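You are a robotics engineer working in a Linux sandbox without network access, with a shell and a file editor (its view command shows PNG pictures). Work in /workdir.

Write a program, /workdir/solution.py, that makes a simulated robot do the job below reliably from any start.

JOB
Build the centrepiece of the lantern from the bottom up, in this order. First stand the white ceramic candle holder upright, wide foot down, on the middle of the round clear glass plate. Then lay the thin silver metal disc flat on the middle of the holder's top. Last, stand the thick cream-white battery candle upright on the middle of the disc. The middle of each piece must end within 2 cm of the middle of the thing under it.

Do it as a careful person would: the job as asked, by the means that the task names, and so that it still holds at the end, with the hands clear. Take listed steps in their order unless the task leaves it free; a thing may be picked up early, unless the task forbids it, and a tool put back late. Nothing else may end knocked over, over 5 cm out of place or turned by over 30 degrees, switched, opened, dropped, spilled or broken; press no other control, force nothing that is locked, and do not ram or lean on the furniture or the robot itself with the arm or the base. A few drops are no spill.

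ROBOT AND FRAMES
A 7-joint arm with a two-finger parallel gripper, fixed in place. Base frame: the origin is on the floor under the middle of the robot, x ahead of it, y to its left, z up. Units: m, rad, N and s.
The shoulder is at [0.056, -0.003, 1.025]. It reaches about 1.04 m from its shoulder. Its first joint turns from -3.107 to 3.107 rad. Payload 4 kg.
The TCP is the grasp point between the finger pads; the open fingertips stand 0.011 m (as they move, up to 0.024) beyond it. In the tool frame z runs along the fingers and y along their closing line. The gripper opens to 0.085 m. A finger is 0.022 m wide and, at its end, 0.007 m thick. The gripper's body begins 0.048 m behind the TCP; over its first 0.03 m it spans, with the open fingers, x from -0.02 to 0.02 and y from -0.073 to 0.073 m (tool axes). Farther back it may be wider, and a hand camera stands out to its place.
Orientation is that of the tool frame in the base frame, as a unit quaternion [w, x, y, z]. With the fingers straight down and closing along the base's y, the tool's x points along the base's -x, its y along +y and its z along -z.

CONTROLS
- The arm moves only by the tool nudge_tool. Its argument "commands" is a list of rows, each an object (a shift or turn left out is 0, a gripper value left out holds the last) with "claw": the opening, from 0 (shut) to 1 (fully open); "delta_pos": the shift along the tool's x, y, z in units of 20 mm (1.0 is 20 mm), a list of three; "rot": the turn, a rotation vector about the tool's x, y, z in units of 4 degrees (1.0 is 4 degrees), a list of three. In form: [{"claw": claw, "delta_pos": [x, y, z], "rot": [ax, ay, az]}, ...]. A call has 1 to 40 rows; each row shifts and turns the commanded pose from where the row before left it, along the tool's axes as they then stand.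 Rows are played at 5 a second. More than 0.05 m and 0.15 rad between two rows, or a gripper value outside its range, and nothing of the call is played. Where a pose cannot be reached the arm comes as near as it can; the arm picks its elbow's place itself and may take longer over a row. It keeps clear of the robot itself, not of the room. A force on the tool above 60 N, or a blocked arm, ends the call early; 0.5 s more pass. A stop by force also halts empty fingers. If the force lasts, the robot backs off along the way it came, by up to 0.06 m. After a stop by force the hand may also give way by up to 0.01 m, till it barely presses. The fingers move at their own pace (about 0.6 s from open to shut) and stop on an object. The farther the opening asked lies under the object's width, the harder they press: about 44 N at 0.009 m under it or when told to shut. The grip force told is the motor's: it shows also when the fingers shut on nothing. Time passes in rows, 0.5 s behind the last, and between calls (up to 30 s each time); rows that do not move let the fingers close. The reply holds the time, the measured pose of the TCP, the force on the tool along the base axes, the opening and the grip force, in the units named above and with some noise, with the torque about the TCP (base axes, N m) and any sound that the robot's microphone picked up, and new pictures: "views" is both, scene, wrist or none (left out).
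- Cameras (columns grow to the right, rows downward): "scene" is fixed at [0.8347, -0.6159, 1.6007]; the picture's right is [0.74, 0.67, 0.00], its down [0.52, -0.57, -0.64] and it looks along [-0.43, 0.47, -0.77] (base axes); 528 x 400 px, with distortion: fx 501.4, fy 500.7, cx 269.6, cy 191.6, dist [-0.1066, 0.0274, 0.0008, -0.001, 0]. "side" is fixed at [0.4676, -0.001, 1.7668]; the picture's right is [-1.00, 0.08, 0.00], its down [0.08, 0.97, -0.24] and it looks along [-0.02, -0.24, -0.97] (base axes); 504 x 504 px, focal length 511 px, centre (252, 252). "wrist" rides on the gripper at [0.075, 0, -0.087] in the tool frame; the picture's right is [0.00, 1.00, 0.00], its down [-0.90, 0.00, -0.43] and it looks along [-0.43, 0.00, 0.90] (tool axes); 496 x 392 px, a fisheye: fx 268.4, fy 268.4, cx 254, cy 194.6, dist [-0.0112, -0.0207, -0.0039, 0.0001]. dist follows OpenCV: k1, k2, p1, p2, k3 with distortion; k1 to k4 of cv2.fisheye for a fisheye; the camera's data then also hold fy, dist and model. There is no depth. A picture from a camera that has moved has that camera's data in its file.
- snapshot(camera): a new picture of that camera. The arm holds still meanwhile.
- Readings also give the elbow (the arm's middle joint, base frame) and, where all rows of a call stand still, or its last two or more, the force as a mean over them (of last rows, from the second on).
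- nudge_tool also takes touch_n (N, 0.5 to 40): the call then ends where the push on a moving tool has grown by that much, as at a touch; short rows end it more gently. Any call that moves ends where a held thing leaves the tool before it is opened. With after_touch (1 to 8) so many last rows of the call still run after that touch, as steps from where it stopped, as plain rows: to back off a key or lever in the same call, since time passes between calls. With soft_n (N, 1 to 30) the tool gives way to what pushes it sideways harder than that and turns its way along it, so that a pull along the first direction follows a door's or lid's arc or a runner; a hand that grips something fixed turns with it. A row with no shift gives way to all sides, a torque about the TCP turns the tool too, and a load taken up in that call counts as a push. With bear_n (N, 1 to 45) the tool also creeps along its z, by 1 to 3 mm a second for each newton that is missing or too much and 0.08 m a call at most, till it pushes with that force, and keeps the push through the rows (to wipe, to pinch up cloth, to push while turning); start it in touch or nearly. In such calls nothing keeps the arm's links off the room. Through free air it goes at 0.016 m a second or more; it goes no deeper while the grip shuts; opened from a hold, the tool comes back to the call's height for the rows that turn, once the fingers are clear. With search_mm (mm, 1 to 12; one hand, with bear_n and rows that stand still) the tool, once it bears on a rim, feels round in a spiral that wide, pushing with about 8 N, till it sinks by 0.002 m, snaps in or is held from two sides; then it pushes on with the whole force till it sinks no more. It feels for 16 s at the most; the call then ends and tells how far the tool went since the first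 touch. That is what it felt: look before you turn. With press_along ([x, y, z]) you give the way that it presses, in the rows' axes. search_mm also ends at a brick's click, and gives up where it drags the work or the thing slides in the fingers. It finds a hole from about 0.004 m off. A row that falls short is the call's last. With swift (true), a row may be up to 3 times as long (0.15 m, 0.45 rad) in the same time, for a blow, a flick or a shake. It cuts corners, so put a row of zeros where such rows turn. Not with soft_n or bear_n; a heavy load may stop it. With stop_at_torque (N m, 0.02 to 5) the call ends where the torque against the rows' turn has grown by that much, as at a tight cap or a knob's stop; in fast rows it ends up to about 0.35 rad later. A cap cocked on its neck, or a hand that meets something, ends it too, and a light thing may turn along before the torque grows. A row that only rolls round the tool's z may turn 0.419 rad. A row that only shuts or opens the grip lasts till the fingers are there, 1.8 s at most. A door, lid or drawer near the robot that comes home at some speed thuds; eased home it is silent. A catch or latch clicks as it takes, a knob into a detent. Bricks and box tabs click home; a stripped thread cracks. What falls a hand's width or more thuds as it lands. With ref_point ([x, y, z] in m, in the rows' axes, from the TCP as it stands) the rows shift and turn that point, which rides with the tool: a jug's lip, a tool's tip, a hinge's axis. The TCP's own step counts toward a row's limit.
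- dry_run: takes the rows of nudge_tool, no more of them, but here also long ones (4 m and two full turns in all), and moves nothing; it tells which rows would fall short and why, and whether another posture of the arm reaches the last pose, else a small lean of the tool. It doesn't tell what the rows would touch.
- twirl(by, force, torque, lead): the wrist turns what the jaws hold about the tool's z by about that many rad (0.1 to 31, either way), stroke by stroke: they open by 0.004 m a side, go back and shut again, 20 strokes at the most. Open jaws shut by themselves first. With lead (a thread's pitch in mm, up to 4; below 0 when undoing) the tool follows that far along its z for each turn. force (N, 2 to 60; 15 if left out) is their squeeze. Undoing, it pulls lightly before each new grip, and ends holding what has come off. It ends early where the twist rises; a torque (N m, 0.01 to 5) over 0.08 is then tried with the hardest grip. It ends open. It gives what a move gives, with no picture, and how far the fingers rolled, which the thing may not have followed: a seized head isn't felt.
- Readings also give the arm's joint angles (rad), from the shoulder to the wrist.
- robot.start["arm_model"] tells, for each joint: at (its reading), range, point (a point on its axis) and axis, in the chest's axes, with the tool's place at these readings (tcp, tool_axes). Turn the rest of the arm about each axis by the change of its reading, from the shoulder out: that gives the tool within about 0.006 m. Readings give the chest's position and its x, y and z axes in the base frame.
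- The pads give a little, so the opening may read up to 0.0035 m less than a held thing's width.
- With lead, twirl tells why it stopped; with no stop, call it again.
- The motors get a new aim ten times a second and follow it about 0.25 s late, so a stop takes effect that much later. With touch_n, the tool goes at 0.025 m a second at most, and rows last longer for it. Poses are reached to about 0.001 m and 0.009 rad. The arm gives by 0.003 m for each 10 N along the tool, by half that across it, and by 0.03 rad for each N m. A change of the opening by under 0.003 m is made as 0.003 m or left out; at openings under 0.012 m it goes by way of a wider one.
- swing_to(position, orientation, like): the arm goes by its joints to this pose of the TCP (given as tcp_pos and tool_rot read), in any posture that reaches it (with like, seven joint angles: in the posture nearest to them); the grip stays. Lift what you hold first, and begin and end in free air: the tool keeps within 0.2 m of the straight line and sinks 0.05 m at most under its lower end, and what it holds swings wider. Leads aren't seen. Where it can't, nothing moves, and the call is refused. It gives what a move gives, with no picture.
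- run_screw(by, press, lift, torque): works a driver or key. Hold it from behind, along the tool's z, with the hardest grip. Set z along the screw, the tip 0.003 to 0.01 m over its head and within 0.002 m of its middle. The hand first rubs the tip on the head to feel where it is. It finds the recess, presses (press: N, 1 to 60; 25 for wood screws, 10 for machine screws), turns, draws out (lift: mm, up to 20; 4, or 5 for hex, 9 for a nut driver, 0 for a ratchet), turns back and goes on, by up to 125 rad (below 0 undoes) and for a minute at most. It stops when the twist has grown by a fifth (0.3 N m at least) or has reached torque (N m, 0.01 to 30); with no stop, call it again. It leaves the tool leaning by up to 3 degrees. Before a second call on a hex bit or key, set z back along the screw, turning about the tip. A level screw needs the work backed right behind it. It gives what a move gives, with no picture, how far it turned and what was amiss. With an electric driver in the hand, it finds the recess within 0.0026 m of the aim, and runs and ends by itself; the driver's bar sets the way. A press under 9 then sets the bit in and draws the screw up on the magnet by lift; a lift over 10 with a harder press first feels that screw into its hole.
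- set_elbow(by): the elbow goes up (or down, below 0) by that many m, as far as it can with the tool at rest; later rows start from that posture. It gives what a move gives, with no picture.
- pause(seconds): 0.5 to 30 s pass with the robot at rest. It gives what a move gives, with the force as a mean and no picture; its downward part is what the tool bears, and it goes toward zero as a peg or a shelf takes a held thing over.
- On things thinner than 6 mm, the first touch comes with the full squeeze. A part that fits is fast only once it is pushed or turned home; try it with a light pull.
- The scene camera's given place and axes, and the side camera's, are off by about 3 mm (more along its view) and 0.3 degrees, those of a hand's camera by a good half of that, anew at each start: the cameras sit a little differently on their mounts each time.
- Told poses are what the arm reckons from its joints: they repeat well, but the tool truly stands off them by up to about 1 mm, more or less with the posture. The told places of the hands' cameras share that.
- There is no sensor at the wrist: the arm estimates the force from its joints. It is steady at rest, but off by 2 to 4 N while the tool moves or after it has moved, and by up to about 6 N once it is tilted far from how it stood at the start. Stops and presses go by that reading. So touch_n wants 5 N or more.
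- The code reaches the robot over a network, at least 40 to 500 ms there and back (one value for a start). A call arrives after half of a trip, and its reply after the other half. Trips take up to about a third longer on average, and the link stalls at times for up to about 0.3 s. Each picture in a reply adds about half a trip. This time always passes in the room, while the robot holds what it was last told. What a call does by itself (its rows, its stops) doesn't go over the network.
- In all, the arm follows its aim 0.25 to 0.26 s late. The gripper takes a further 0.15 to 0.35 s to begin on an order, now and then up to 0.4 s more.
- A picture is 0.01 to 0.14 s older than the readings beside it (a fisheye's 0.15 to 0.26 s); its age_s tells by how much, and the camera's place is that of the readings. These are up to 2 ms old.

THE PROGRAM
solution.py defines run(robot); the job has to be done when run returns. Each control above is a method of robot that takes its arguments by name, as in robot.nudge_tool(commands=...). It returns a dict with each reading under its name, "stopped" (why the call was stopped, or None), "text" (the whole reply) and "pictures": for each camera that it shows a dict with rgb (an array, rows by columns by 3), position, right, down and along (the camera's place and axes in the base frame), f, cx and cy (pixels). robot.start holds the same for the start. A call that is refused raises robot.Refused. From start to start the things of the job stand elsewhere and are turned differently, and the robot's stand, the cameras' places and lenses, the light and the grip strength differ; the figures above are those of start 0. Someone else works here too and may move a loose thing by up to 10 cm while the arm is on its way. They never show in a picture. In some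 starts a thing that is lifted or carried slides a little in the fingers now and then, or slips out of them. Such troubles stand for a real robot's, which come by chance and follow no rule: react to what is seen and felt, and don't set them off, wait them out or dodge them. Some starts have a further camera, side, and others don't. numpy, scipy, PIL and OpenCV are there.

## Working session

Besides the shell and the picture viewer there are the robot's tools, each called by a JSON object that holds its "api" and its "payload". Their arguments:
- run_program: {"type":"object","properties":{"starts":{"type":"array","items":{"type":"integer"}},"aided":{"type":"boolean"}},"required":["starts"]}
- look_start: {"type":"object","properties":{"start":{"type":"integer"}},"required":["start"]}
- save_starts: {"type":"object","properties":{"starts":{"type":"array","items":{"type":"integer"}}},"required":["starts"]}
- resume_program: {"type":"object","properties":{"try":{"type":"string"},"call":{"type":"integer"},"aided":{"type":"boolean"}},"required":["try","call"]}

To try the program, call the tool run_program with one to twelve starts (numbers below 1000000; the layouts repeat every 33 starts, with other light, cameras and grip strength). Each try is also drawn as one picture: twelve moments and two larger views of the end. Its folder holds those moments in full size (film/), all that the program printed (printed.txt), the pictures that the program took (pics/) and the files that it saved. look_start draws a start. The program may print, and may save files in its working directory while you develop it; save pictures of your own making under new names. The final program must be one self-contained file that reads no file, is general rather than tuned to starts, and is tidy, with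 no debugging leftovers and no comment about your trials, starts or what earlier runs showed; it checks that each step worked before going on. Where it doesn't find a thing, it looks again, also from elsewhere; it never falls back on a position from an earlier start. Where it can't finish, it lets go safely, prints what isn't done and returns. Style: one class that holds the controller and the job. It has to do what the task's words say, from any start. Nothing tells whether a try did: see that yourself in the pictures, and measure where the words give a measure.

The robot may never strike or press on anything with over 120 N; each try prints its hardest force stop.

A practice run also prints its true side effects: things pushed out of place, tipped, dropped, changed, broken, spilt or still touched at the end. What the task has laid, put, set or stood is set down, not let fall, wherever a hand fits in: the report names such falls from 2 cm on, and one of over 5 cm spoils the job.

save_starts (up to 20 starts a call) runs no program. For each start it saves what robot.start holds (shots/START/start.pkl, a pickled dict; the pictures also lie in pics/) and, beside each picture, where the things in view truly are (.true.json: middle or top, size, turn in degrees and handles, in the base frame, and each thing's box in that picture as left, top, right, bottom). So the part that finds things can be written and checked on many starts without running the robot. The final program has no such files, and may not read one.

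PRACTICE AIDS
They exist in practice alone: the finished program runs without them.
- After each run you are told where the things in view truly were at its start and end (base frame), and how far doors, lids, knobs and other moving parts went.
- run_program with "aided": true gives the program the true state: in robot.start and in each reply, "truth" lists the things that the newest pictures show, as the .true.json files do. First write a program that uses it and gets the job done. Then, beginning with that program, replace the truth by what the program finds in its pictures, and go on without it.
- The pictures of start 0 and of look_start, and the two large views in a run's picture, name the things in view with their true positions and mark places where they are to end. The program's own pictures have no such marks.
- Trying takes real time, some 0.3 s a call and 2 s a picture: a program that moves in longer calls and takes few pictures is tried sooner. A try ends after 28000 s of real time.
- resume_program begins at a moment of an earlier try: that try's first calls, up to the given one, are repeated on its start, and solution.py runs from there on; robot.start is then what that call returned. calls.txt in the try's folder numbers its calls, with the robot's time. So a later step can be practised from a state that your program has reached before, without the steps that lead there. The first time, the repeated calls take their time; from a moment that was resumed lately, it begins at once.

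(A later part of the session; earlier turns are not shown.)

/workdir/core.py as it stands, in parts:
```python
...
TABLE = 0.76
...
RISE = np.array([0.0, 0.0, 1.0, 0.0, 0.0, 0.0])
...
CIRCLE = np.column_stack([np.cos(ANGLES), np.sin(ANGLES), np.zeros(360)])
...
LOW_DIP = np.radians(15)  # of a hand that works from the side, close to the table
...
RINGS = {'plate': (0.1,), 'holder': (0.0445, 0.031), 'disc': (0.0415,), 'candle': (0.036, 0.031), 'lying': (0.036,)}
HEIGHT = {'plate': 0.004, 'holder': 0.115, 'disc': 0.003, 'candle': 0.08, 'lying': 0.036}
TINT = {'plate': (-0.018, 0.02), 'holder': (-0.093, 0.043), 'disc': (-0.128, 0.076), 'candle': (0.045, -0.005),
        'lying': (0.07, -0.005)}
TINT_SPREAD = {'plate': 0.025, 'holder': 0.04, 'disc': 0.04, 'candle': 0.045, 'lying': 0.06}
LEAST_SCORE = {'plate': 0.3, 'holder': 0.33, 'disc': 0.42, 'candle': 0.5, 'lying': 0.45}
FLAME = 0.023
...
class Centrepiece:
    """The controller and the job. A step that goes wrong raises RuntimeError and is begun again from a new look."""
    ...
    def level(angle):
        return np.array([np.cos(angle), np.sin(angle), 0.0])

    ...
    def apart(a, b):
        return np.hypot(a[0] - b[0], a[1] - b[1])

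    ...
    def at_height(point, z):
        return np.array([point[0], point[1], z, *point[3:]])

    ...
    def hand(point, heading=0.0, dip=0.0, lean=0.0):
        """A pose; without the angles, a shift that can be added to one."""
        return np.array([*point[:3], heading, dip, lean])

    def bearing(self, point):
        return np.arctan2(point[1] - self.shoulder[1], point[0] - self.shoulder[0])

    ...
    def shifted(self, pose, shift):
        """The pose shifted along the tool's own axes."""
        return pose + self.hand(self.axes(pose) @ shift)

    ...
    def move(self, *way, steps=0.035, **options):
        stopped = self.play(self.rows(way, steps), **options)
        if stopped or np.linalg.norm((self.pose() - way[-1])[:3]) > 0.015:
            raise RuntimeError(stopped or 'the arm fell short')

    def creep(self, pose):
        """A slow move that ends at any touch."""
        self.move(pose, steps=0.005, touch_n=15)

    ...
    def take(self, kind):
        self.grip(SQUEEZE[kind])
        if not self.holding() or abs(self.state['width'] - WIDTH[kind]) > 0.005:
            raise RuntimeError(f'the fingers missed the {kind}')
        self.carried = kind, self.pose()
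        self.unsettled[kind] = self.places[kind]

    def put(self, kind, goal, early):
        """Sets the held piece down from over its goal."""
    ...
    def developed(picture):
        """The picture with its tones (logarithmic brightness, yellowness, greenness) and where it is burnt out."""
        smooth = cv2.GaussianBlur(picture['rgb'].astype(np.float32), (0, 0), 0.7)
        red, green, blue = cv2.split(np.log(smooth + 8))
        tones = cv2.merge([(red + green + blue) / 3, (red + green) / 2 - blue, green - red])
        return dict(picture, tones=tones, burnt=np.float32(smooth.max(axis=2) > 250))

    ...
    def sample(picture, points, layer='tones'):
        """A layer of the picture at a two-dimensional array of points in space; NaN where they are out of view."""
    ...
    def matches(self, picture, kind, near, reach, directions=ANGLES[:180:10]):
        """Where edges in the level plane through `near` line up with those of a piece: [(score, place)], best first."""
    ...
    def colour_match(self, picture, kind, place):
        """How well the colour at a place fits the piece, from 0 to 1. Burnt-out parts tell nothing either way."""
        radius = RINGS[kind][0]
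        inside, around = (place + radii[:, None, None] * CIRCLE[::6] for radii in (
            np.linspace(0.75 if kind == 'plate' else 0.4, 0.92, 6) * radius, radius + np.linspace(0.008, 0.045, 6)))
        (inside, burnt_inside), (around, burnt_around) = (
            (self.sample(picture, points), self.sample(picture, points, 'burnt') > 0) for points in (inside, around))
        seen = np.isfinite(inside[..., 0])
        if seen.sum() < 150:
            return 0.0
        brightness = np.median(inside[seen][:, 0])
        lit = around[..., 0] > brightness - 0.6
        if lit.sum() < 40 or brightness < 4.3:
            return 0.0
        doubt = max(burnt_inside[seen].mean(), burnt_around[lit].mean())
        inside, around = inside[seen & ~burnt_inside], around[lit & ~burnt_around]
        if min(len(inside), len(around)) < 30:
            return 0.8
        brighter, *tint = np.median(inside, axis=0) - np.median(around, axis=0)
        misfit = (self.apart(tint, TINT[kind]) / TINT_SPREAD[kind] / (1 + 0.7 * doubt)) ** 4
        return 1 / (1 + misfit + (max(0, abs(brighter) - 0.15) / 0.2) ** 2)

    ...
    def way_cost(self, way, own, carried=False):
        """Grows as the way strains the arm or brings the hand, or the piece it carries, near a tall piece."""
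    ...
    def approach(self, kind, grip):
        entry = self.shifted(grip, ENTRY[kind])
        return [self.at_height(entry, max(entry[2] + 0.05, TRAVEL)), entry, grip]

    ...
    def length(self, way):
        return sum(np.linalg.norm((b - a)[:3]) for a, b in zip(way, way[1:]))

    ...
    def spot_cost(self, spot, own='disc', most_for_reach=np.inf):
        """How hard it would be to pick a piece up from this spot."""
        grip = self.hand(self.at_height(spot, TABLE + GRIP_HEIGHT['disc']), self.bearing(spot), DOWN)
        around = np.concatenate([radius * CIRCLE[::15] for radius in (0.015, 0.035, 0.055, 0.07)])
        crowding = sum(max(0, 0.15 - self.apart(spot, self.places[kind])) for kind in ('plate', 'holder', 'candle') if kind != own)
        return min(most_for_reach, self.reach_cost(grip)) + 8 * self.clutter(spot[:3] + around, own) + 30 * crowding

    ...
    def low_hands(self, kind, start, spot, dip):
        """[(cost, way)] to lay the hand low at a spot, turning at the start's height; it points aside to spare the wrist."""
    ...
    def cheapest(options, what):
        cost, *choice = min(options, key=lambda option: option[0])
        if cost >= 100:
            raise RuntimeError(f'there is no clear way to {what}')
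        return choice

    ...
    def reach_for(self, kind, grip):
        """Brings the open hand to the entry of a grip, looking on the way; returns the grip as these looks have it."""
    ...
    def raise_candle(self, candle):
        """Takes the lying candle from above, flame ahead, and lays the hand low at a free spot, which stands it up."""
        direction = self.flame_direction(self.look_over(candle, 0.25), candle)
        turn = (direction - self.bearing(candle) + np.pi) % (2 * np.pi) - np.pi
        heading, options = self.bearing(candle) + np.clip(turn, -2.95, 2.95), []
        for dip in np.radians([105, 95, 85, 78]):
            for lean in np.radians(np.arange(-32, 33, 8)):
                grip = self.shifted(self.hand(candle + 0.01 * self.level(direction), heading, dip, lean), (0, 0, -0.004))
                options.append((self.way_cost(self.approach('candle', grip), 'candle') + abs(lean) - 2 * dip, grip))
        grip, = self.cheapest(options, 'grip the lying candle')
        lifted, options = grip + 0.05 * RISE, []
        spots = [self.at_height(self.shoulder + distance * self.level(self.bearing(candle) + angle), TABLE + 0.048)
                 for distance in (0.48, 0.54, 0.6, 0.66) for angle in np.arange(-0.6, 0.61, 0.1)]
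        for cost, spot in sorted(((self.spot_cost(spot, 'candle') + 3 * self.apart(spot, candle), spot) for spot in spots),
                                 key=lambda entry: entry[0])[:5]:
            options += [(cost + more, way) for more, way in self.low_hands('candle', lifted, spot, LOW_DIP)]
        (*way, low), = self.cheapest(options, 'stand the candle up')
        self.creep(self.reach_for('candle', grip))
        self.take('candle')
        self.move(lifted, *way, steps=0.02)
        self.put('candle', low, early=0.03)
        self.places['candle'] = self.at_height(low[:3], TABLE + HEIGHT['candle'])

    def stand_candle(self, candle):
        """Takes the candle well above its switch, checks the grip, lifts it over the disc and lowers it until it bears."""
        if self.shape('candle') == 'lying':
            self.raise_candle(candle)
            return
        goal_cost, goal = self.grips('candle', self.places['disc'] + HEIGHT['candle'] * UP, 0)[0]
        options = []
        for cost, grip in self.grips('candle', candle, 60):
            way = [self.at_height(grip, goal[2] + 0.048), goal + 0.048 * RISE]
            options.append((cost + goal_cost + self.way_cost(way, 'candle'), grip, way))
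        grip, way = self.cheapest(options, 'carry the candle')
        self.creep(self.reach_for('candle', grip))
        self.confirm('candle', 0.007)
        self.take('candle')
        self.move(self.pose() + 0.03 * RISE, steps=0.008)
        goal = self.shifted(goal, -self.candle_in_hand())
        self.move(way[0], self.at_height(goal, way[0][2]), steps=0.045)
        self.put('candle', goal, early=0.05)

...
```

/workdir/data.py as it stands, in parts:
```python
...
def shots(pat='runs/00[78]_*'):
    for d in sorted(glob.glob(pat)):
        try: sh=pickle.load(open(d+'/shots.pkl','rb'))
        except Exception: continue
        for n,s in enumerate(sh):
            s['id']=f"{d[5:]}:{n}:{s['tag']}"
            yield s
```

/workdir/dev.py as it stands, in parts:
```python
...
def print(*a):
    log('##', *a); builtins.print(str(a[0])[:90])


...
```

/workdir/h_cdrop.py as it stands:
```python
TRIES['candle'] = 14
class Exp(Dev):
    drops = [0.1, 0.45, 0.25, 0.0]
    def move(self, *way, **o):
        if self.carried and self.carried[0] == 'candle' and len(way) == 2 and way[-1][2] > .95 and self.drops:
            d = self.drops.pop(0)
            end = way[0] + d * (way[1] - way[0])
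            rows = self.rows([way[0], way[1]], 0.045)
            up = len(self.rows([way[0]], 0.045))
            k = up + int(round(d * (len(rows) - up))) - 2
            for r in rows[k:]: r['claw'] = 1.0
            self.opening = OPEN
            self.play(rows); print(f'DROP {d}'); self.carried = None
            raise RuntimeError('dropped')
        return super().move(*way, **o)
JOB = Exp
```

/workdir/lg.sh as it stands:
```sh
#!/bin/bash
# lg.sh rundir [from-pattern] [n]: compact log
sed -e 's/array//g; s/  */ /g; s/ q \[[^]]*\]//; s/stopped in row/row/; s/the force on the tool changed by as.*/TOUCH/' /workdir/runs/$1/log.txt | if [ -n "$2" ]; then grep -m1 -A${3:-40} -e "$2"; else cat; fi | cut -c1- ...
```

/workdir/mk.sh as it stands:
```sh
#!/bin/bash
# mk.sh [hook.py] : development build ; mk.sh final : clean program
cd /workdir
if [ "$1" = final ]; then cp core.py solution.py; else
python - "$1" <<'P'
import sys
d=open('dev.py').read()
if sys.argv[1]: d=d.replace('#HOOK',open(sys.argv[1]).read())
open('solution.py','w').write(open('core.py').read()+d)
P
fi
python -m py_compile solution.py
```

```bash
cd /workdir && ./lg.sh 025_start200 "## raise" 9 | cut -c1-420; ./lg.sh 025_start205 "## raise" 9| cut -c1-420; grep -h "flame\|locate lying" runs/025_start20[27]/log.txt | cut -c1-170; python - <<'P'
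import pickle,cv2,numpy as np
ims=[]
for d in (200,202,205,207):
    sh=pickle.load(open(f'runs/025_start{d}/shots.pkl','rb'))
    ids=[i for i,s in enumerate(sh) if 'raise_candle/look_over' in s['tag']]
    for i in ids[:1 if d in (200,205) else 3]:
        ims.append(cv2.resize(sh[i]['pic']['rgb'][:,:,::-1],(372,294),interpolation=cv2.INTER_AREA))
while len(ims)%4: ims.append(ims[0]*0)
cv2.imwrite('v/a.png',np.vstack([np.hstack(ims[k:k+4]) for k in range(0,len(ims),4)]))
P
```

```text
## raise
 play 4 [] [ 0.3509 -0.714 0.9005 -1.1829 1.1263 -0.0002] F [-2.1, -0.9, -0.5] w 0.0853 0.2 t 137.5 
 look #27 wrist raise_candle/raise_candle/look_over
 flame 285 {'name': 'battery candle', 'centre': [0.365, -0.749, 0.798], 'size': [0.073, 0.073, 0.103], 'yaw': -166.0, 'tilt': 89, 'foot_top_z': [0.745, 0.85], 'pos': ([ 0.365, -0.749, 0.798])}
 plan grip the lying candle 98.57 [([0.364,-0.752,0.8,-1.309,1.361,0.])]
 plan stand the candle up 101.8 [([[0.286,-0.556,0.85,0.386,1.571,0.],[0.286,-0.556,0.85,0.386,0.262,0.],[0.286,-0.556,0.808,0.386,0.262,0.]])]
## Trouble with the candle: there is no clear way to stand the candle up
 play 1 [] [ 0.3509 -0.714 0.9004 -1.1812 1.1261 -0.0005] F [-2.1, -1.1, 0.3] w 0.0853 0.0 t 139.1 
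 play 9 [] [ 0.3364 -0.6785 1.0096 -1.1812 1.1261 -0.0005] F [-1.3, -0.5, -2.3] w 0.0853 0.1 t 141.5 
 play 9 [] [ 0.4556 -0.4255 1.0703 -0.8196 1.135 -0.0019] F [-2.6, 0.1, -1.1] w 0.0853 0.0 t 144.1 
## raise
 play 4 [] [ 0.6202 -0.6303 0.896 -0.8485 0.7143 0.0024] F [-0.1, -1.4, -0.2] w 0.0851 0.1 t 175.5 
 look #30 wrist raise_candle/raise_candle/look_over
 flame 180 {'name': 'battery candle', 'centre': [0.639, -0.194, 0.796], 'size': [0.073, 0.073, 0.103], 'yaw': -25.0, 'tilt': 90, 'foot_top_z': [0.744, 0.848], 'pos': ([ 0.639, -0.194, 0.796])}
 plan grip the lying candle 97.77 [([0.66,-0.687,0.799,-3.142,1.833,0.559])]
 plan stand the candle up 101.87 [([[0.498,-0.494,0.849,-1.718,1.571,0.],[0.498,-0.494,0.849,-1.718,0.262,0.],[0.498,-0.494,0.808,-1.718,0.262,0.]])]
## Trouble with the candle: there is no clear way to stand the candle up
 play 1 [] [ 0.6202 -0.6304 0.8965 -0.8489 0.7118 0.0035] F [-0.1, -0.9, 0.5] w 0.0851 0.1 t 177.8 
 play 10 [] [ 0.5746 -0.5797 1.0098 -0.8472 0.7156 0.0009] F [-0.7, -1.4, 0.9] w 0.0851 0.1 t 180.6 
 play 16 [] [ 0.6198 -0.0274 1.0712 -0.0401 1.1312 -0.0054] F [-0.8, -1.5, 0.5] w 0.0851 0.1 t 184.6 
   locate lying z0.796 [0.49, 0.35] [ 0.296  -0.5568  0.796 ] [-6.  -7.8]
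   locate lying z0.796 [0.77, 0.44] [ 0.2932 -0.5568  0.796 ] [-8.8 -7.8]
   flame 42 {'name': 'battery candle', 'centre': [0.302, -0.549, 0.8], 'size': [0.073, 0.073, 0.103], 'yaw': -38.0, 'tilt': 85, 'foot_top_z': [0.747, 0.853], 'pos': array
   locate lying z0.796 [0.52, 0.51] [ 0.1604 -0.5929  0.796 ] [24.4  2.1]
   locate lying z0.796 [0.77, 0.33] [ 0.1467 -0.5943  0.796 ] [10.7  0.7]
   flame 183 {'name': 'battery candle', 'centre': [0.136, -0.595, 0.796], 'size': [0.073, 0.073, 0.103], 'yaw': -87.0, 'tilt': 90, 'foot_top_z': [0.745, 0.848], 'pos': ar
   locate lying z0.796 [0.63, 0.31] [ 0.1509 -0.5787  0.796 ] [ 1.9 12.3]
   flame 267 {'name': 'battery candle', 'centre': [0.149, -0.591, 0.796], 'size': [0.073, 0.073, 0.103], 'yaw': 176.0, 'tilt': 90, 'foot_top_z': [0.745, 0.848], 'pos': ar
   locate lying z0.796 [0.54, 0.37] [ 0.5496 -0.3423  0.796 ] [1.6 1.7]
   locate lying z0.796 [0.76, 0.39] [ 0.5523 -0.3368  0.796 ] [4.3 7.2]
   flame 249 {'name': 'battery candle', 'centre': [0.548, -0.344, 0.796], 'size': [0.073, 0.073, 0.103], 'yaw': -22.0, 'tilt': 90, 'foot_top_z': [0.745, 0.848], 'pos': ar
   locate lying z0.796 [0.38, 0.3] None 
   locate lying z0.796 [0.26, 0.24] None 
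   locate lying z0.796 [0.72, 0.21] [ 0.3444 -0.2393  0.796 ] [9.4 4.7]
   flame 222 {'name': 'battery candle', 'centre': [0.335, -0.244, 0.796], 'size': [0.073, 0.073, 0.103], 'yaw': 131.0, 'tilt': 90, 'foot_top_z': [0.751, 0.841], 'pos': ar
```

View /workdir/v/a.png

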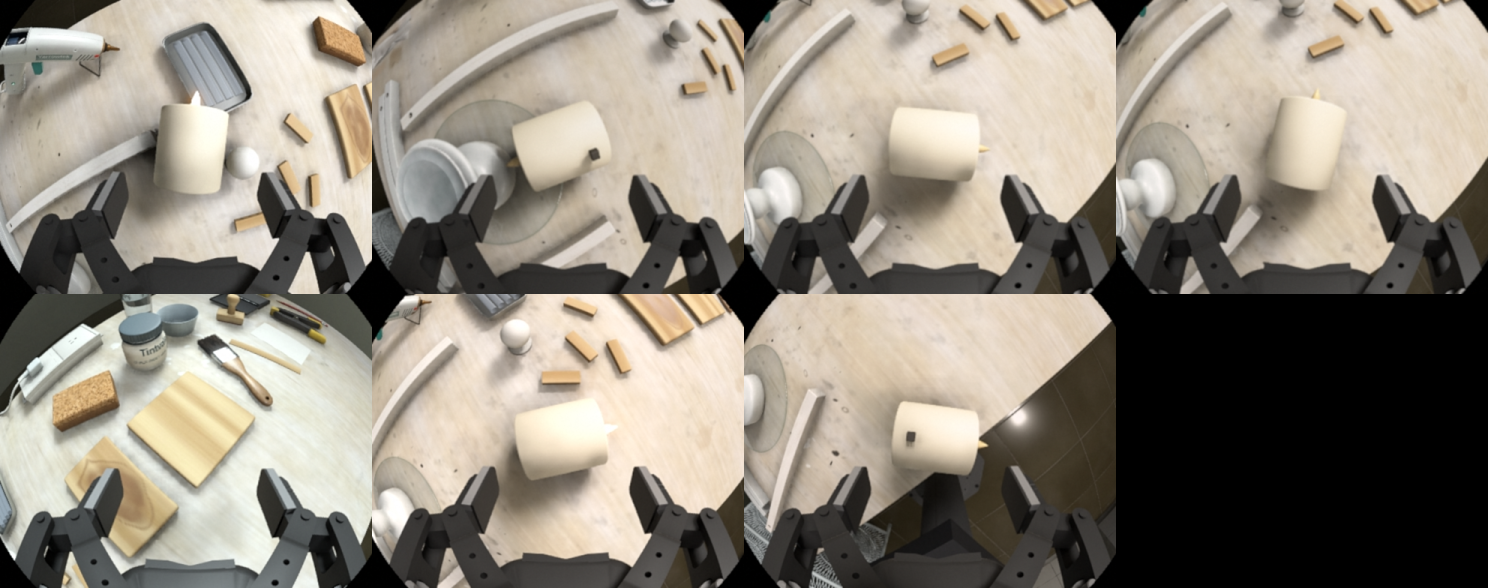

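```bash
cd /workdir && cat > t13.py <<'P'
import pickle,sys,glob,time,numpy as np,core
from core import *
np.set_printoptions(precision=3,suppress=True)
j=core.Centrepiece.__new__(core.Centrepiece)
def tint(p,place):
    ins,ar=(j.sample(p,place+r[:,None,None]*CIRCLE[::6]) for r in (np.linspace(.4,.92,6)*.036,.036+np.linspace(.008,.045,6)))
    b=np.nanmedian(ins[...,0]); lit=ar[...,0]>b-.6
    return np.nanmedian(ins.reshape(-1,3),axis=0)-np.median(ar[lit],axis=0)
for d in sum((sorted(glob.glob('runs/'+a)) for a in sys.argv[1:]),[]):
    sh=pickle.load(open(d+'/shots.pkl','rb')); seen=set()
    for i,s in enumerate(sh):
        t=s['truth'].get('candle')
        if not t or t['tilt']<70 or s['cam']!='wrist' or 'look_over' not in s['tag']: continue
        key=tuple(np.round(s['pose'][:3]/.03))+tuple(t['pos'])
        if key in seen: continue
        seen.add(key)
        p=j.developed(s['pic']); T=j.at_height(t['pos'],TABLE+.036)
        near=p['position']+p['along']*(TABLE+.036-p['position'][2])/p['along'][2]
        m=j.matches(p,'lying',near,.25); c=[(e*j.colour_match(p,'lying',q),e,q) for e,q in m]
        good=[x for x in c if j.apart(x[2],T)<.025]; bad=sorted([x for x in c if j.apart(x[2],T)>=.06],key=lambda x:-x[0])
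        g=max(good,key=lambda x:x[0]) if good else None
        print(d[5:],i,'off %.2f'%j.apart(p['position'],T), 'h %.2f'%(p['position'][2]-TABLE), g and ('%.2f e %.2f %s'%(g[0],g[1],tint(p,g[2]))), '| false', bad and '%.2f e %.2f %s'%(bad[0][0],bad[0][1],tint(p,bad[0][2])))
P
python t13.py '025_*' 024_start206 2>/dev/null; ./lg.sh 025_start205 "DROP" 30 | grep -v play | cut -c1-200
```

```text
025_start200 24 off 0.32 h 0.42 None | false 0.28 e 0.34 [ 0.042  0.033 -0.021]
025_start200 25 off 0.12 h 0.37 0.63 e 0.63 [0.261 0.001 0.031] | false 0.42 e 0.44 [ 0.06  -0.018  0.009]
025_start200 26 off 0.04 h 0.37 0.68 e 0.68 [ 0.18   0.051 -0.003] | false 0.33 e 0.45 [-0.19   0.26  -0.123]
025_start200 27 off 0.01 h 0.25 0.61 e 0.61 [ 0.147  0.052 -0.003] | false 0.17 e 0.40 [-0.148  0.006 -0.003]
025_start200 38 off 0.05 h 0.37 0.70 e 0.70 [ 0.185  0.049 -0.003] | false 0.30 e 0.33 [-0.03   0.039 -0.013]
025_start202 29 off 0.10 h 0.42 0.68 e 0.69 [ 0.075 -0.057  0.054] | false 0.33 e 0.38 [ 0.024  0.011 -0.   ]
025_start202 30 off 0.12 h 0.37 0.50 e 0.65 [0.193 0.017 0.005] | false 0.36 e 0.41 [-0.13   0.034 -0.01 ]
025_start202 31 off 0.01 h 0.37 0.77 e 0.80 [0.142 0.005 0.009] | false 0.36 e 0.41 [-0.111  0.033 -0.012]
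025_start202 32 off 0.01 h 0.25 0.36 e 0.47 [ 0.167  0.025 -0.005] | false 0.31 e 0.39 [-0.108  0.029 -0.018]
025_start202 41 off 0.26 h 0.42 0.31 e 0.38 [-0.078  0.033 -0.008] | false 0.34 e 0.37 [-0.112  0.046 -0.026]
025_start202 42 off 0.12 h 0.37 0.53 e 0.56 [ 0.17  -0.015  0.029] | false 0.32 e 0.34 [-0.16   0.057 -0.031]
025_start202 43 off 0.02 h 0.37 0.78 e 0.79 [0.109 0.002 0.011] | false 0.34 e 0.36 [-0.137  0.039 -0.014]
025_start202 44 off 0.01 h 0.25 0.76 e 0.79 [0.085 0.01  0.008] | false 0.26 e 0.31 [-0.029  0.032 -0.017]
025_start202 53 off 0.25 h 0.42 0.40 e 0.49 [-0.024  0.029 -0.002] | false 0.33 e 0.34 [-0.089  0.051 -0.028]
025_start202 54 off 0.00 h 0.37 0.64 e 0.71 [0.088 0.018 0.005] | false 0.35 e 0.41 [ 0.034  0.006 -0.001]
025_start202 55 off 0.01 h 0.25 0.41 e 0.67 [0.097 0.016 0.004] | false 0.23 e 0.31 [-0.131  0.024 -0.009]
025_start205 23 off 0.17 h 0.42 0.35 e 0.36 [-0.095  0.045 -0.012] | false 0.29 e 0.45 [-0.007  0.019 -0.01 ]
025_start205 24 off 0.08 h 0.37 0.21 e 0.78 [ 0.225 -0.004  0.014] | false 0.27 e 0.32 [ 0.018  0.033 -0.018]
025_start205 28 off 0.38 h 0.37 None | false 0.52 e 0.58 [-0.038  0.053 -0.036]
025_start205 29 off 0.39 h 0.37 None | false 0.56 e 0.62 [-0.04   0.051 -0.034]
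025_start205 30 off 0.43 h 0.25 None | false 0.59 e 0.64 [-0.044  0.05  -0.036]
025_start207 18 off 0.32 h 0.42 None | false 0.33 e 0.35 [ 0.024  0.056 -0.027]
025_start207 19 off 0.12 h 0.37 0.56 e 0.56 [ 0.177 -0.015  0.052] | false 0.31 e 0.42 [0.015 0.006 0.004]
025_start207 20 off 0.00 h 0.37 0.76 e 0.77 [ 0.096 -0.031  0.064] | false 0.46 e 0.60 [-0.105  0.142 -0.111]
025_start207 21 off 0.01 h 0.25 0.83 e 0.85 [0.094 0.008 0.019] | false 0.34 e 0.34 [ 0.05 -0.03  0.01]
025_start207 40 off 0.34 h 0.42 None | false 0.32 e 0.33 [ 0.019  0.05  -0.026]
025_start207 41 off 0.19 h 0.37 0.05 e 0.73 [ 0.298 -0.039  0.022] | false 0.42 e 0.43 [-0.182  0.056 -0.016]
025_start207 45 off 0.06 h 0.37 0.71 e 0.87 [ 0.164 -0.006  0.01 ] | false 0.12 e 0.37 [-0.012 -0.003  0.005]
025_start207 46 off 0.07 h 0.25 0.70 e 0.86 [ 0.185 -0.006  0.01 ] | false 0.35 e 0.46 [ 0.005  0.025 -0.01 ]
024_start206 22 off 0.19 h 0.42 0.44 e 0.47 [ 0.017  0.046 -0.008] | false 0.35 e 0.36 [-0.02   0.056 -0.029]
024_start206 23 off 0.05 h 0.37 0.55 e 0.60 [0.148 0.006 0.01 ] | false 0.33 e 0.44 [ 0.057 -0.018  0.004]
024_start206 27 off 0.55 h 0.37 None | false 0.06 e 0.38 [ 0.059 -0.02   0.002]
024_start206 28 off 0.16 h 0.37 0.32 e 0.38 [-0.153  0.052 -0.011] | false 0.34 e 0.36 [-0.143  0.042 -0.018]
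024_start206 29 off 0.42 h 0.37 None | false 0.54 e 0.59 [-0.04   0.05  -0.033]
024_start206 30 off 0.18 h 0.45 0.38 e 0.44 [ 0.015  0.043 -0.006] | false 0.31 e 0.39 [-0.165  0.028 -0.011]
024_start206 31 off 0.12 h 0.37 None | false 0.28 e 0.32 [-0.003  0.033 -0.007]
024_start206 32 off 0.34 h 0.37 None | false 0.24 e 0.34 [ 0.009  0.025 -0.023]
024_start206 33 off 0.26 h 0.45 None | false 0.36 e 0.43 [ 0.051  0.02  -0.007]
## DROP 0.1
## Trouble with the candle: dropped
 look #23 wrist inspect/find/look_over
 locate plate z0.764 [0.6, 0.31] [ 0.6536 -0.0286 0.764 ] [2.6 1.4]
 locate holder z0.879 [0.46, 0.0] None 
 locate disc z0.882 [0.81, 0.01] [ 0.6524 -0.0323 0.882 ] [0.4 1.7]
 locate candle z0.962 [0.2, 0.18] None 
INSPECT ('candle', None) {'holder': 2, 'disc': 1, 'candle': 1} [(([ 0.652, -0.03 , 0.822]), 0), (([ 0.652, -0.034, 0.882]), 0), (([ 0.639, -0.194, 0.796]), 90), (([ 0.651, -0.03 , 0.762]), 0)]
 look #24 wrist build/find/look_over
 locate candle z0.840 [0.21, 0.19] None 
 locate lying z0.796 [0.29, 0.27] None 
 look #25 scene build/find/guesses
 look #26 wrist build/find/guesses
 look #27 side build/find/guesses
 look #28 wrist build/find/look_over
 locate candle z0.840 [0.34, 0.31] None 
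 locate lying z0.796 [0.52, 0.45] [ 0.676 -0.689 0.796] [ 37. -495.]
 look #29 wrist build/find/look_over
 locate candle z0.840 [0.35, 0.32] None 
 locate lying z0.796 [0.56, 0.47] [ 0.6715 -0.689 0.796 ] [ 32.5 -495. ]
## raise
 look #30 wrist raise_candle/raise_candle/look_over
 flame 180 {'name': 'battery candle', 'centre': [0.639, -0.194, 0.796], 'size': [0.073, 0.073, 0.103], 'yaw': -25.0, 'tilt': 90, 'foot_top_z': [0.744, 0.848], 'pos': ([ 0.639, -0.194, 0.796])}
 plan grip the lying candle 97.77 [([0.66,-0.687,0.799,-3.142,1.833,0.559])]
```

```bash
cd /workdir && python - <<'P'
s=open('t13.py').read()
a=s.index('def tint'); b=s.index('for d in sum')
s=s[:a]+'''def tint(p,place):
    ins,ar=(j.sample(p,place+r[:,None,None]*CIRCLE[::6]) for r in (np.linspace(.4,.92,6)*.036,np.linspace(.08,.2,12)))
    b=np.nanmedian(ins[...,0]); lit=ar[...,0]>b-.6
    return np.nanmedian(ins.reshape(-1,3),axis=0)-np.median(ar[lit],axis=0), round(float(np.nanmean(j.sample(p,place+np.linspace(.01,.033,6)[:,None,None]*CIRCLE[::6],'burnt'))),1)
'''+s[b:]
s=s.replace("key=lambda x:-x[0])","key=lambda x:-x[1])").replace("        print(d[5:]","        if j.apart(p['position'],T)<.2 or bad[0][1]>.5: print(d[5:]")
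open('t13.py','w').write(s)
P
python t13.py '025_*' 024_start206 2>/dev/null | sed 's/array//g; s/  */ /g'
```

```text
025_start200 25 off 0.12 h 0.37 0.63 e 0.63 (([ 0.128, -0.007, 0.033], dtype=float32), 0.6) | false 0.00 e 0.51 (([-0.373, -0.133, 0.073], dtype=float32), 0.0)
025_start200 26 off 0.04 h 0.37 0.68 e 0.68 (([ 0.069, 0.042, -0.001], dtype=float32), 0.5) | false 0.00 e 0.58 (([-1.094, -0.046, 0.023], dtype=float32), 0.0)
025_start200 27 off 0.01 h 0.25 0.61 e 0.61 (([ 0.066, 0.042, -0.001], dtype=float32), 0.3) | false 0.01 e 0.63 (([-0.265, -0.124, 0.067], dtype=float32), 0.0)
025_start200 38 off 0.05 h 0.37 0.70 e 0.70 (([0.078, 0.039, 0. ], dtype=float32), 0.4) | false 0.00 e 0.57 (([-1.088, -0.042, 0.021], dtype=float32), 0.0)
025_start202 29 off 0.10 h 0.42 0.68 e 0.69 (([ 0.113, -0.04 , 0.046], dtype=float32), 0.9) | false 0.10 e 0.51 (([-0.555, -0.01 , 0.002], dtype=float32), 0.0)
025_start202 30 off 0.12 h 0.37 0.50 e 0.65 (([0.075, 0.031, 0.002], dtype=float32), 0.2) | false 0.00 e 0.58 (([-0.367, -0.129, 0.074], dtype=float32), 0.0)
025_start202 31 off 0.01 h 0.37 0.77 e 0.80 (([0.149, 0.019, 0.005], dtype=float32), 0.7) | false 0.02 e 0.43 (([-0.185, -0.063, 0.039], dtype=float32), 0.0)
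025_start202 32 off 0.01 h 0.25 0.36 e 0.47 (([0.132, 0.031, 0. ], dtype=float32), 0.0) | false 0.04 e 0.47 (([-0.056, -0.111, 0.07 ], dtype=float32), 0.0)
025_start202 41 off 0.26 h 0.42 0.31 e 0.38 (([-0.106, 0.048, -0.013], dtype=float32), 0.4) | false 0.10 e 0.53 (([-0.56 , -0.007, 0.002], dtype=float32), 0.0)
025_start202 42 off 0.12 h 0.37 0.53 e 0.56 (([ 0.106, -0.004, 0.023], dtype=float32), 0.6) | false 0.00 e 0.55 (([-0.318, -0.125, 0.073], dtype=float32), 0.0)
025_start202 43 off 0.02 h 0.37 0.78 e 0.79 (([0.115, 0.008, 0.009], dtype=float32), 0.6) | false 0.19 e 0.53 (([-0.517, 0.073, -0.025], dtype=float32), 0.0)
025_start202 44 off 0.01 h 0.25 0.76 e 0.79 (([0.099, 0.015, 0.005], dtype=float32), 0.4) | false 0.07 e 0.45 (([-0.709, 0.079, -0.03 ], dtype=float32), 0.0)
025_start202 53 off 0.25 h 0.42 0.40 e 0.49 (([-0.013, 0.036, -0.005], dtype=float32), 0.0) | false 0.08 e 0.53 (([-0.6 , -0.014, 0.005], dtype=float32), 0.0)
025_start202 54 off 0.00 h 0.37 0.64 e 0.71 (([ 0.045, 0.035, -0.002], dtype=float32), 0.5) | false 0.00 e 0.48 (([-0.583, 0.27 , -0.066], dtype=float32), 0.0)
025_start202 55 off 0.01 h 0.25 0.41 e 0.67 (([ 0.072, 0.029, -0.001], dtype=float32), 0.0) | false 0.01 e 0.42 (([ 0.222, -0.086, 0.04 ], dtype=float32), 0.0)
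025_start205 23 off 0.17 h 0.42 0.35 e 0.36 (([-0.118, 0.063, -0.019], dtype=float32), 0.0) | false 0.00 e 0.50 (([-0.997, 0.24 , -0.041], dtype=float32), 0.0)
025_start205 24 off 0.08 h 0.37 0.21 e 0.78 (([0.145, 0.023, 0.004], dtype=float32), 0.0) | false 0.10 e 0.52 (([-0.166, -0.017, 0.02 ], dtype=float32), 0.0)
025_start205 28 off 0.38 h 0.37 None | false 0.00 e 0.64 (([-0.337, 0.297, -0.151], dtype=float32), 0.0)
025_start205 29 off 0.39 h 0.37 None | false 0.00 e 0.67 (([-0.273, 0.303, -0.147], dtype=float32), 0.0)
025_start205 30 off 0.43 h 0.25 None | false 0.00 e 0.68 (([-0.406, 0.275, -0.12 ], dtype=float32), 0.0)
025_start207 18 off 0.32 h 0.42 None | false 0.00 e 0.55 (([-0.897, 0.225, -0.049], dtype=float32), 0.0)
025_start207 19 off 0.12 h 0.37 0.56 e 0.56 (([ 0.076, -0.021, 0.055], dtype=float32), 0.7) | false 0.00 e 0.51 (([-0.344, -0.129, 0.074], dtype=float32), 0.0)
025_start207 20 off 0.00 h 0.37 0.76 e 0.77 (([ 0.06, -0.03, 0.06], dtype=float32), 0.7) | false 0.46 e 0.60 (([-0.251, 0.219, -0.152], dtype=float32), 0.0)
025_start207 21 off 0.01 h 0.25 0.83 e 0.85 (([0.073, 0.013, 0.017], dtype=float32), 0.6) | false 0.08 e 0.65 (([-0.189, 0.174, -0.104], dtype=float32), 0.0)
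025_start207 41 off 0.19 h 0.37 0.05 e 0.73 (([ 0.148, -0.017, 0.018], dtype=float32), 0.0) | false 0.02 e 0.48 (([ 0.213, -0.079, 0.039], dtype=float32), 0.0)
025_start207 45 off 0.06 h 0.37 0.71 e 0.87 (([0.083, 0.019, 0.005], dtype=float32), 0.4) | false 0.05 e 0.61 (([-0.412, -0.029, 0.015], dtype=float32), 0.0)
025_start207 46 off 0.07 h 0.25 0.70 e 0.86 (([0.101, 0.016, 0.007], dtype=float32), 0.4) | false 0.00 e 0.59 (([-0.256, 0.199, -0.047], dtype=float32), 0.0)
024_start206 22 off 0.19 h 0.42 0.44 e 0.47 (([ 0.042, 0.048, -0.007], dtype=float32), 0.4) | false 0.00 e 0.49 (([-0.891, 0.259, -0.05 ], dtype=float32), 0.0)
024_start206 23 off 0.05 h 0.37 0.55 e 0.60 (([0.13 , 0.028, 0.002], dtype=float32), 0.5) | false 0.00 e 0.55 (([-0.285, -0.129, 0.075], dtype=float32), 0.0)
024_start206 28 off 0.16 h 0.37 0.32 e 0.38 (([-0.109, 0.055, -0.011], dtype=float32), 0.1) | false 0.08 e 0.41 (([ 0.089, 0.003, -0.008], dtype=float32), 0.0)
024_start206 29 off 0.42 h 0.37 None | false 0.00 e 0.62 (([-0.249, 0.385, -0.196], dtype=float32), 0.0)
024_start206 30 off 0.18 h 0.45 0.38 e 0.44 (([ 0.047, 0.05 , -0.009], dtype=float32), 0.4) | false 0.00 e 0.50 (([-0.756, 0.309, -0.065], dtype=float32), 0.0)
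024_start206 31 off 0.12 h 0.37 None | false 0.01 e 0.79 (([ 0.008, -0.108, 0.069], dtype=float32), 0.0)
024_start206 33 off 0.26 h 0.45 None | false 0.02 e 0.51 (([-0.126, -0.068, 0.037], dtype=float32), 0.0)
```

```bash
cd /workdir && python - <<'P'
s=open('core.py').read()
def rep(a,b,n=1):
    global s
    assert s.count(a)>=1,(a)
    if n: assert s.count(a)==n,(a,s.count(a))
    s=s.replace(a,b)
rep("'lying': (0.07, -0.005)}","'lying': (0.03, 0.003)}")
rep("'lying': 0.06}","'lying': 0.05}")
rep("'lying': 0.45}","'lying': 0.52}")
rep('''        radius = RINGS[kind][0]
        inside, around = (place + radii[:, None, None] * CIRCLE[::6] for radii in (
            np.linspace(0.75 if kind == 'plate' else 0.4, 0.92, 6) * radius, radius + np.linspace(0.008, 0.045, 6)))
''','''        radius = RINGS[kind][0]
        margins = np.linspace(0.045, 0.16, 8) if kind == 'lying' else np.linspace(0.008, 0.045, 6)
        inside, around = (place + radii[:, None, None] * CIRCLE[::6] for radii in (
            np.linspace(0.75 if kind == 'plate' else 0.4, 0.92, 6) * radius, radius + margins))
''')
a=s.index("        for dip in np.radians([105, 95, 85, 78]):"); b=s.index("    def stand_candle(self")
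s=s[:a]+'''        for dip in np.radians([105, 95, 85, 75, 65]):
            for lean in np.radians(np.arange(-24, 25, 8)):
                grip = self.hand(candle + 0.01 * self.level(direction), heading, dip, lean)
                grip = self.shifted(grip, (0, 0, -0.003 - 0.008 * abs(np.cos(dip))))
                options.append((self.way_cost(self.approach('candle', grip), 'candle') + abs(lean) + 2 * (1.9 - dip), grip))
        grip, = self.cheapest(options, 'grip the lying candle')

        # A flat grip leaves too little turn to stand the candle up: it only brings it nearer, for a steeper grip.
        shape, dip, height = ('candle', LOW_DIP, 0.048) if grip[4] > 1.4 else ('lying', grip[4], grip[2] - TABLE)
        spots = [self.at_height(self.shoulder + distance * self.level(self.bearing(candle) + angle), TABLE + height)
                 for distance in (0.48, 0.54, 0.6, 0.66) for angle in np.arange(-0.6, 0.61, 0.1)]
        costs = [self.spot_cost(spot, 'candle') + 3 * self.length([candle, spot, self.places['plate']]) for spot in spots]
        lifted = grip + 0.05 * RISE
        options = [(costs[best] + cost, way) for best in np.argsort(costs)[:5]
                   for cost, way in self.low_hands('candle', lifted, spots[best], dip)]
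        (*way, low), = self.cheapest(options, 'stand the candle up')
        self.creep(self.reach_for('candle', grip))
        self.take('candle')
        self.move(lifted, *way, steps=0.02)
        self.put('candle', low, early=0.03)
        self.places['candle'] = self.at_height(low[:3], TABLE + HEIGHT[shape])

'''+s[b:]
open('core.py','w').write(s)
P
./mk.sh
```

```text
(no output)
```

{"api": "run_program", "payload": {"starts": [206], "aided": true}}

```text
start 206: the program ran to its end; ended at 168 s after 96 calls; force stops 0; side effects: none; picture: runs/026_start206/film.png
truly, at the start (base frame, m): candle holder middle [0.228, -0.513, 0.818], turned -58.0 degrees; round glass plate top [0.51, -0.482, 0.764], turned -45.0 degrees; metal disc middle [0.046, -0.754, 0.762], turned 38.0 degrees; battery candle middle [0.417, -0.714, 0.811], turned -45.0 degrees; metal disc top [0.046, -0.754, 0.763], turned 38.0 degrees; adhesive tube cap middle [0.378, -0.24, 0.779], turned -54.0 degrees; wooden slat middle [0.438, -0.34, 0.773], turned 56.0 degrees; craft adhesive tube middle [0.428, -0.203, 0.771], turned -54.0 degrees; round glass plate middle [0.51, -0.482, 0.762], turned -45.0 degrees
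truly, at the end (base frame, m): candle holder middle [0.511, -0.476, 0.822], turned -59.0 degrees; round glass plate top [0.51, -0.482, 0.764], turned -45.0 degrees; metal disc middle [0.515, -0.472, 0.882], turned 38.0 degrees; battery candle middle [0.517, -0.472, 0.935], turned -45.0 degrees; metal disc top [0.515, -0.472, 0.883], turned 38.0 degrees; round glass plate middle [0.51, -0.482, 0.762], turned -45.0 degrees; wooden slat middle [0.438, -0.34, 0.773], turned 56.0 degrees; wooden slat middle [0.636, -0.403, 0.773], turned -50.0 degrees; wooden slat middle [0.642, -0.378, 0.773], turned -50.0 degrees; wooden slat middle [0.556, -0.633, 0.773], turned 51.0 degrees; adhesive tube cap middle [0.378, -0.24, 0.779], turned -54.0 degrees; craft adhesive tube middle [0.428, -0.203, 0.771], turned -54.0 degrees; loaded glue stick middle [0.674, -0.787, 0.918], slid to 0.0 (shut 0.0, open 0.134); hot glue gun middle [0.638, -0.806, 0.792], turned 29.0 degrees
truly, parts that move: loaded glue stick slides from 0 (shut) to 134 (open) mm: 0 at the start, 0 to 0 on the way, 0 at the end; battery candle button slides from 0 (shut) to 3 (open) mm: -0 at the start, -0 to -0 on the way, -0 at the end; glue gun trigger turns from 0 (shut) to 20 (open) degrees: -0 at the start, -0 to -0 on the way, -0 at the end; glue gun stand turns from 0 (shut) to 120 (open) degrees: -0 at the start, -0 to -0 on the way, -0 at the end
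drag
Trouble with the candle: the candle does not sit well in the fingers
left [] t 168
```

```bash
cd /workdir && ./mk.sh h_cdrop.py
```

```text
(no output)
```

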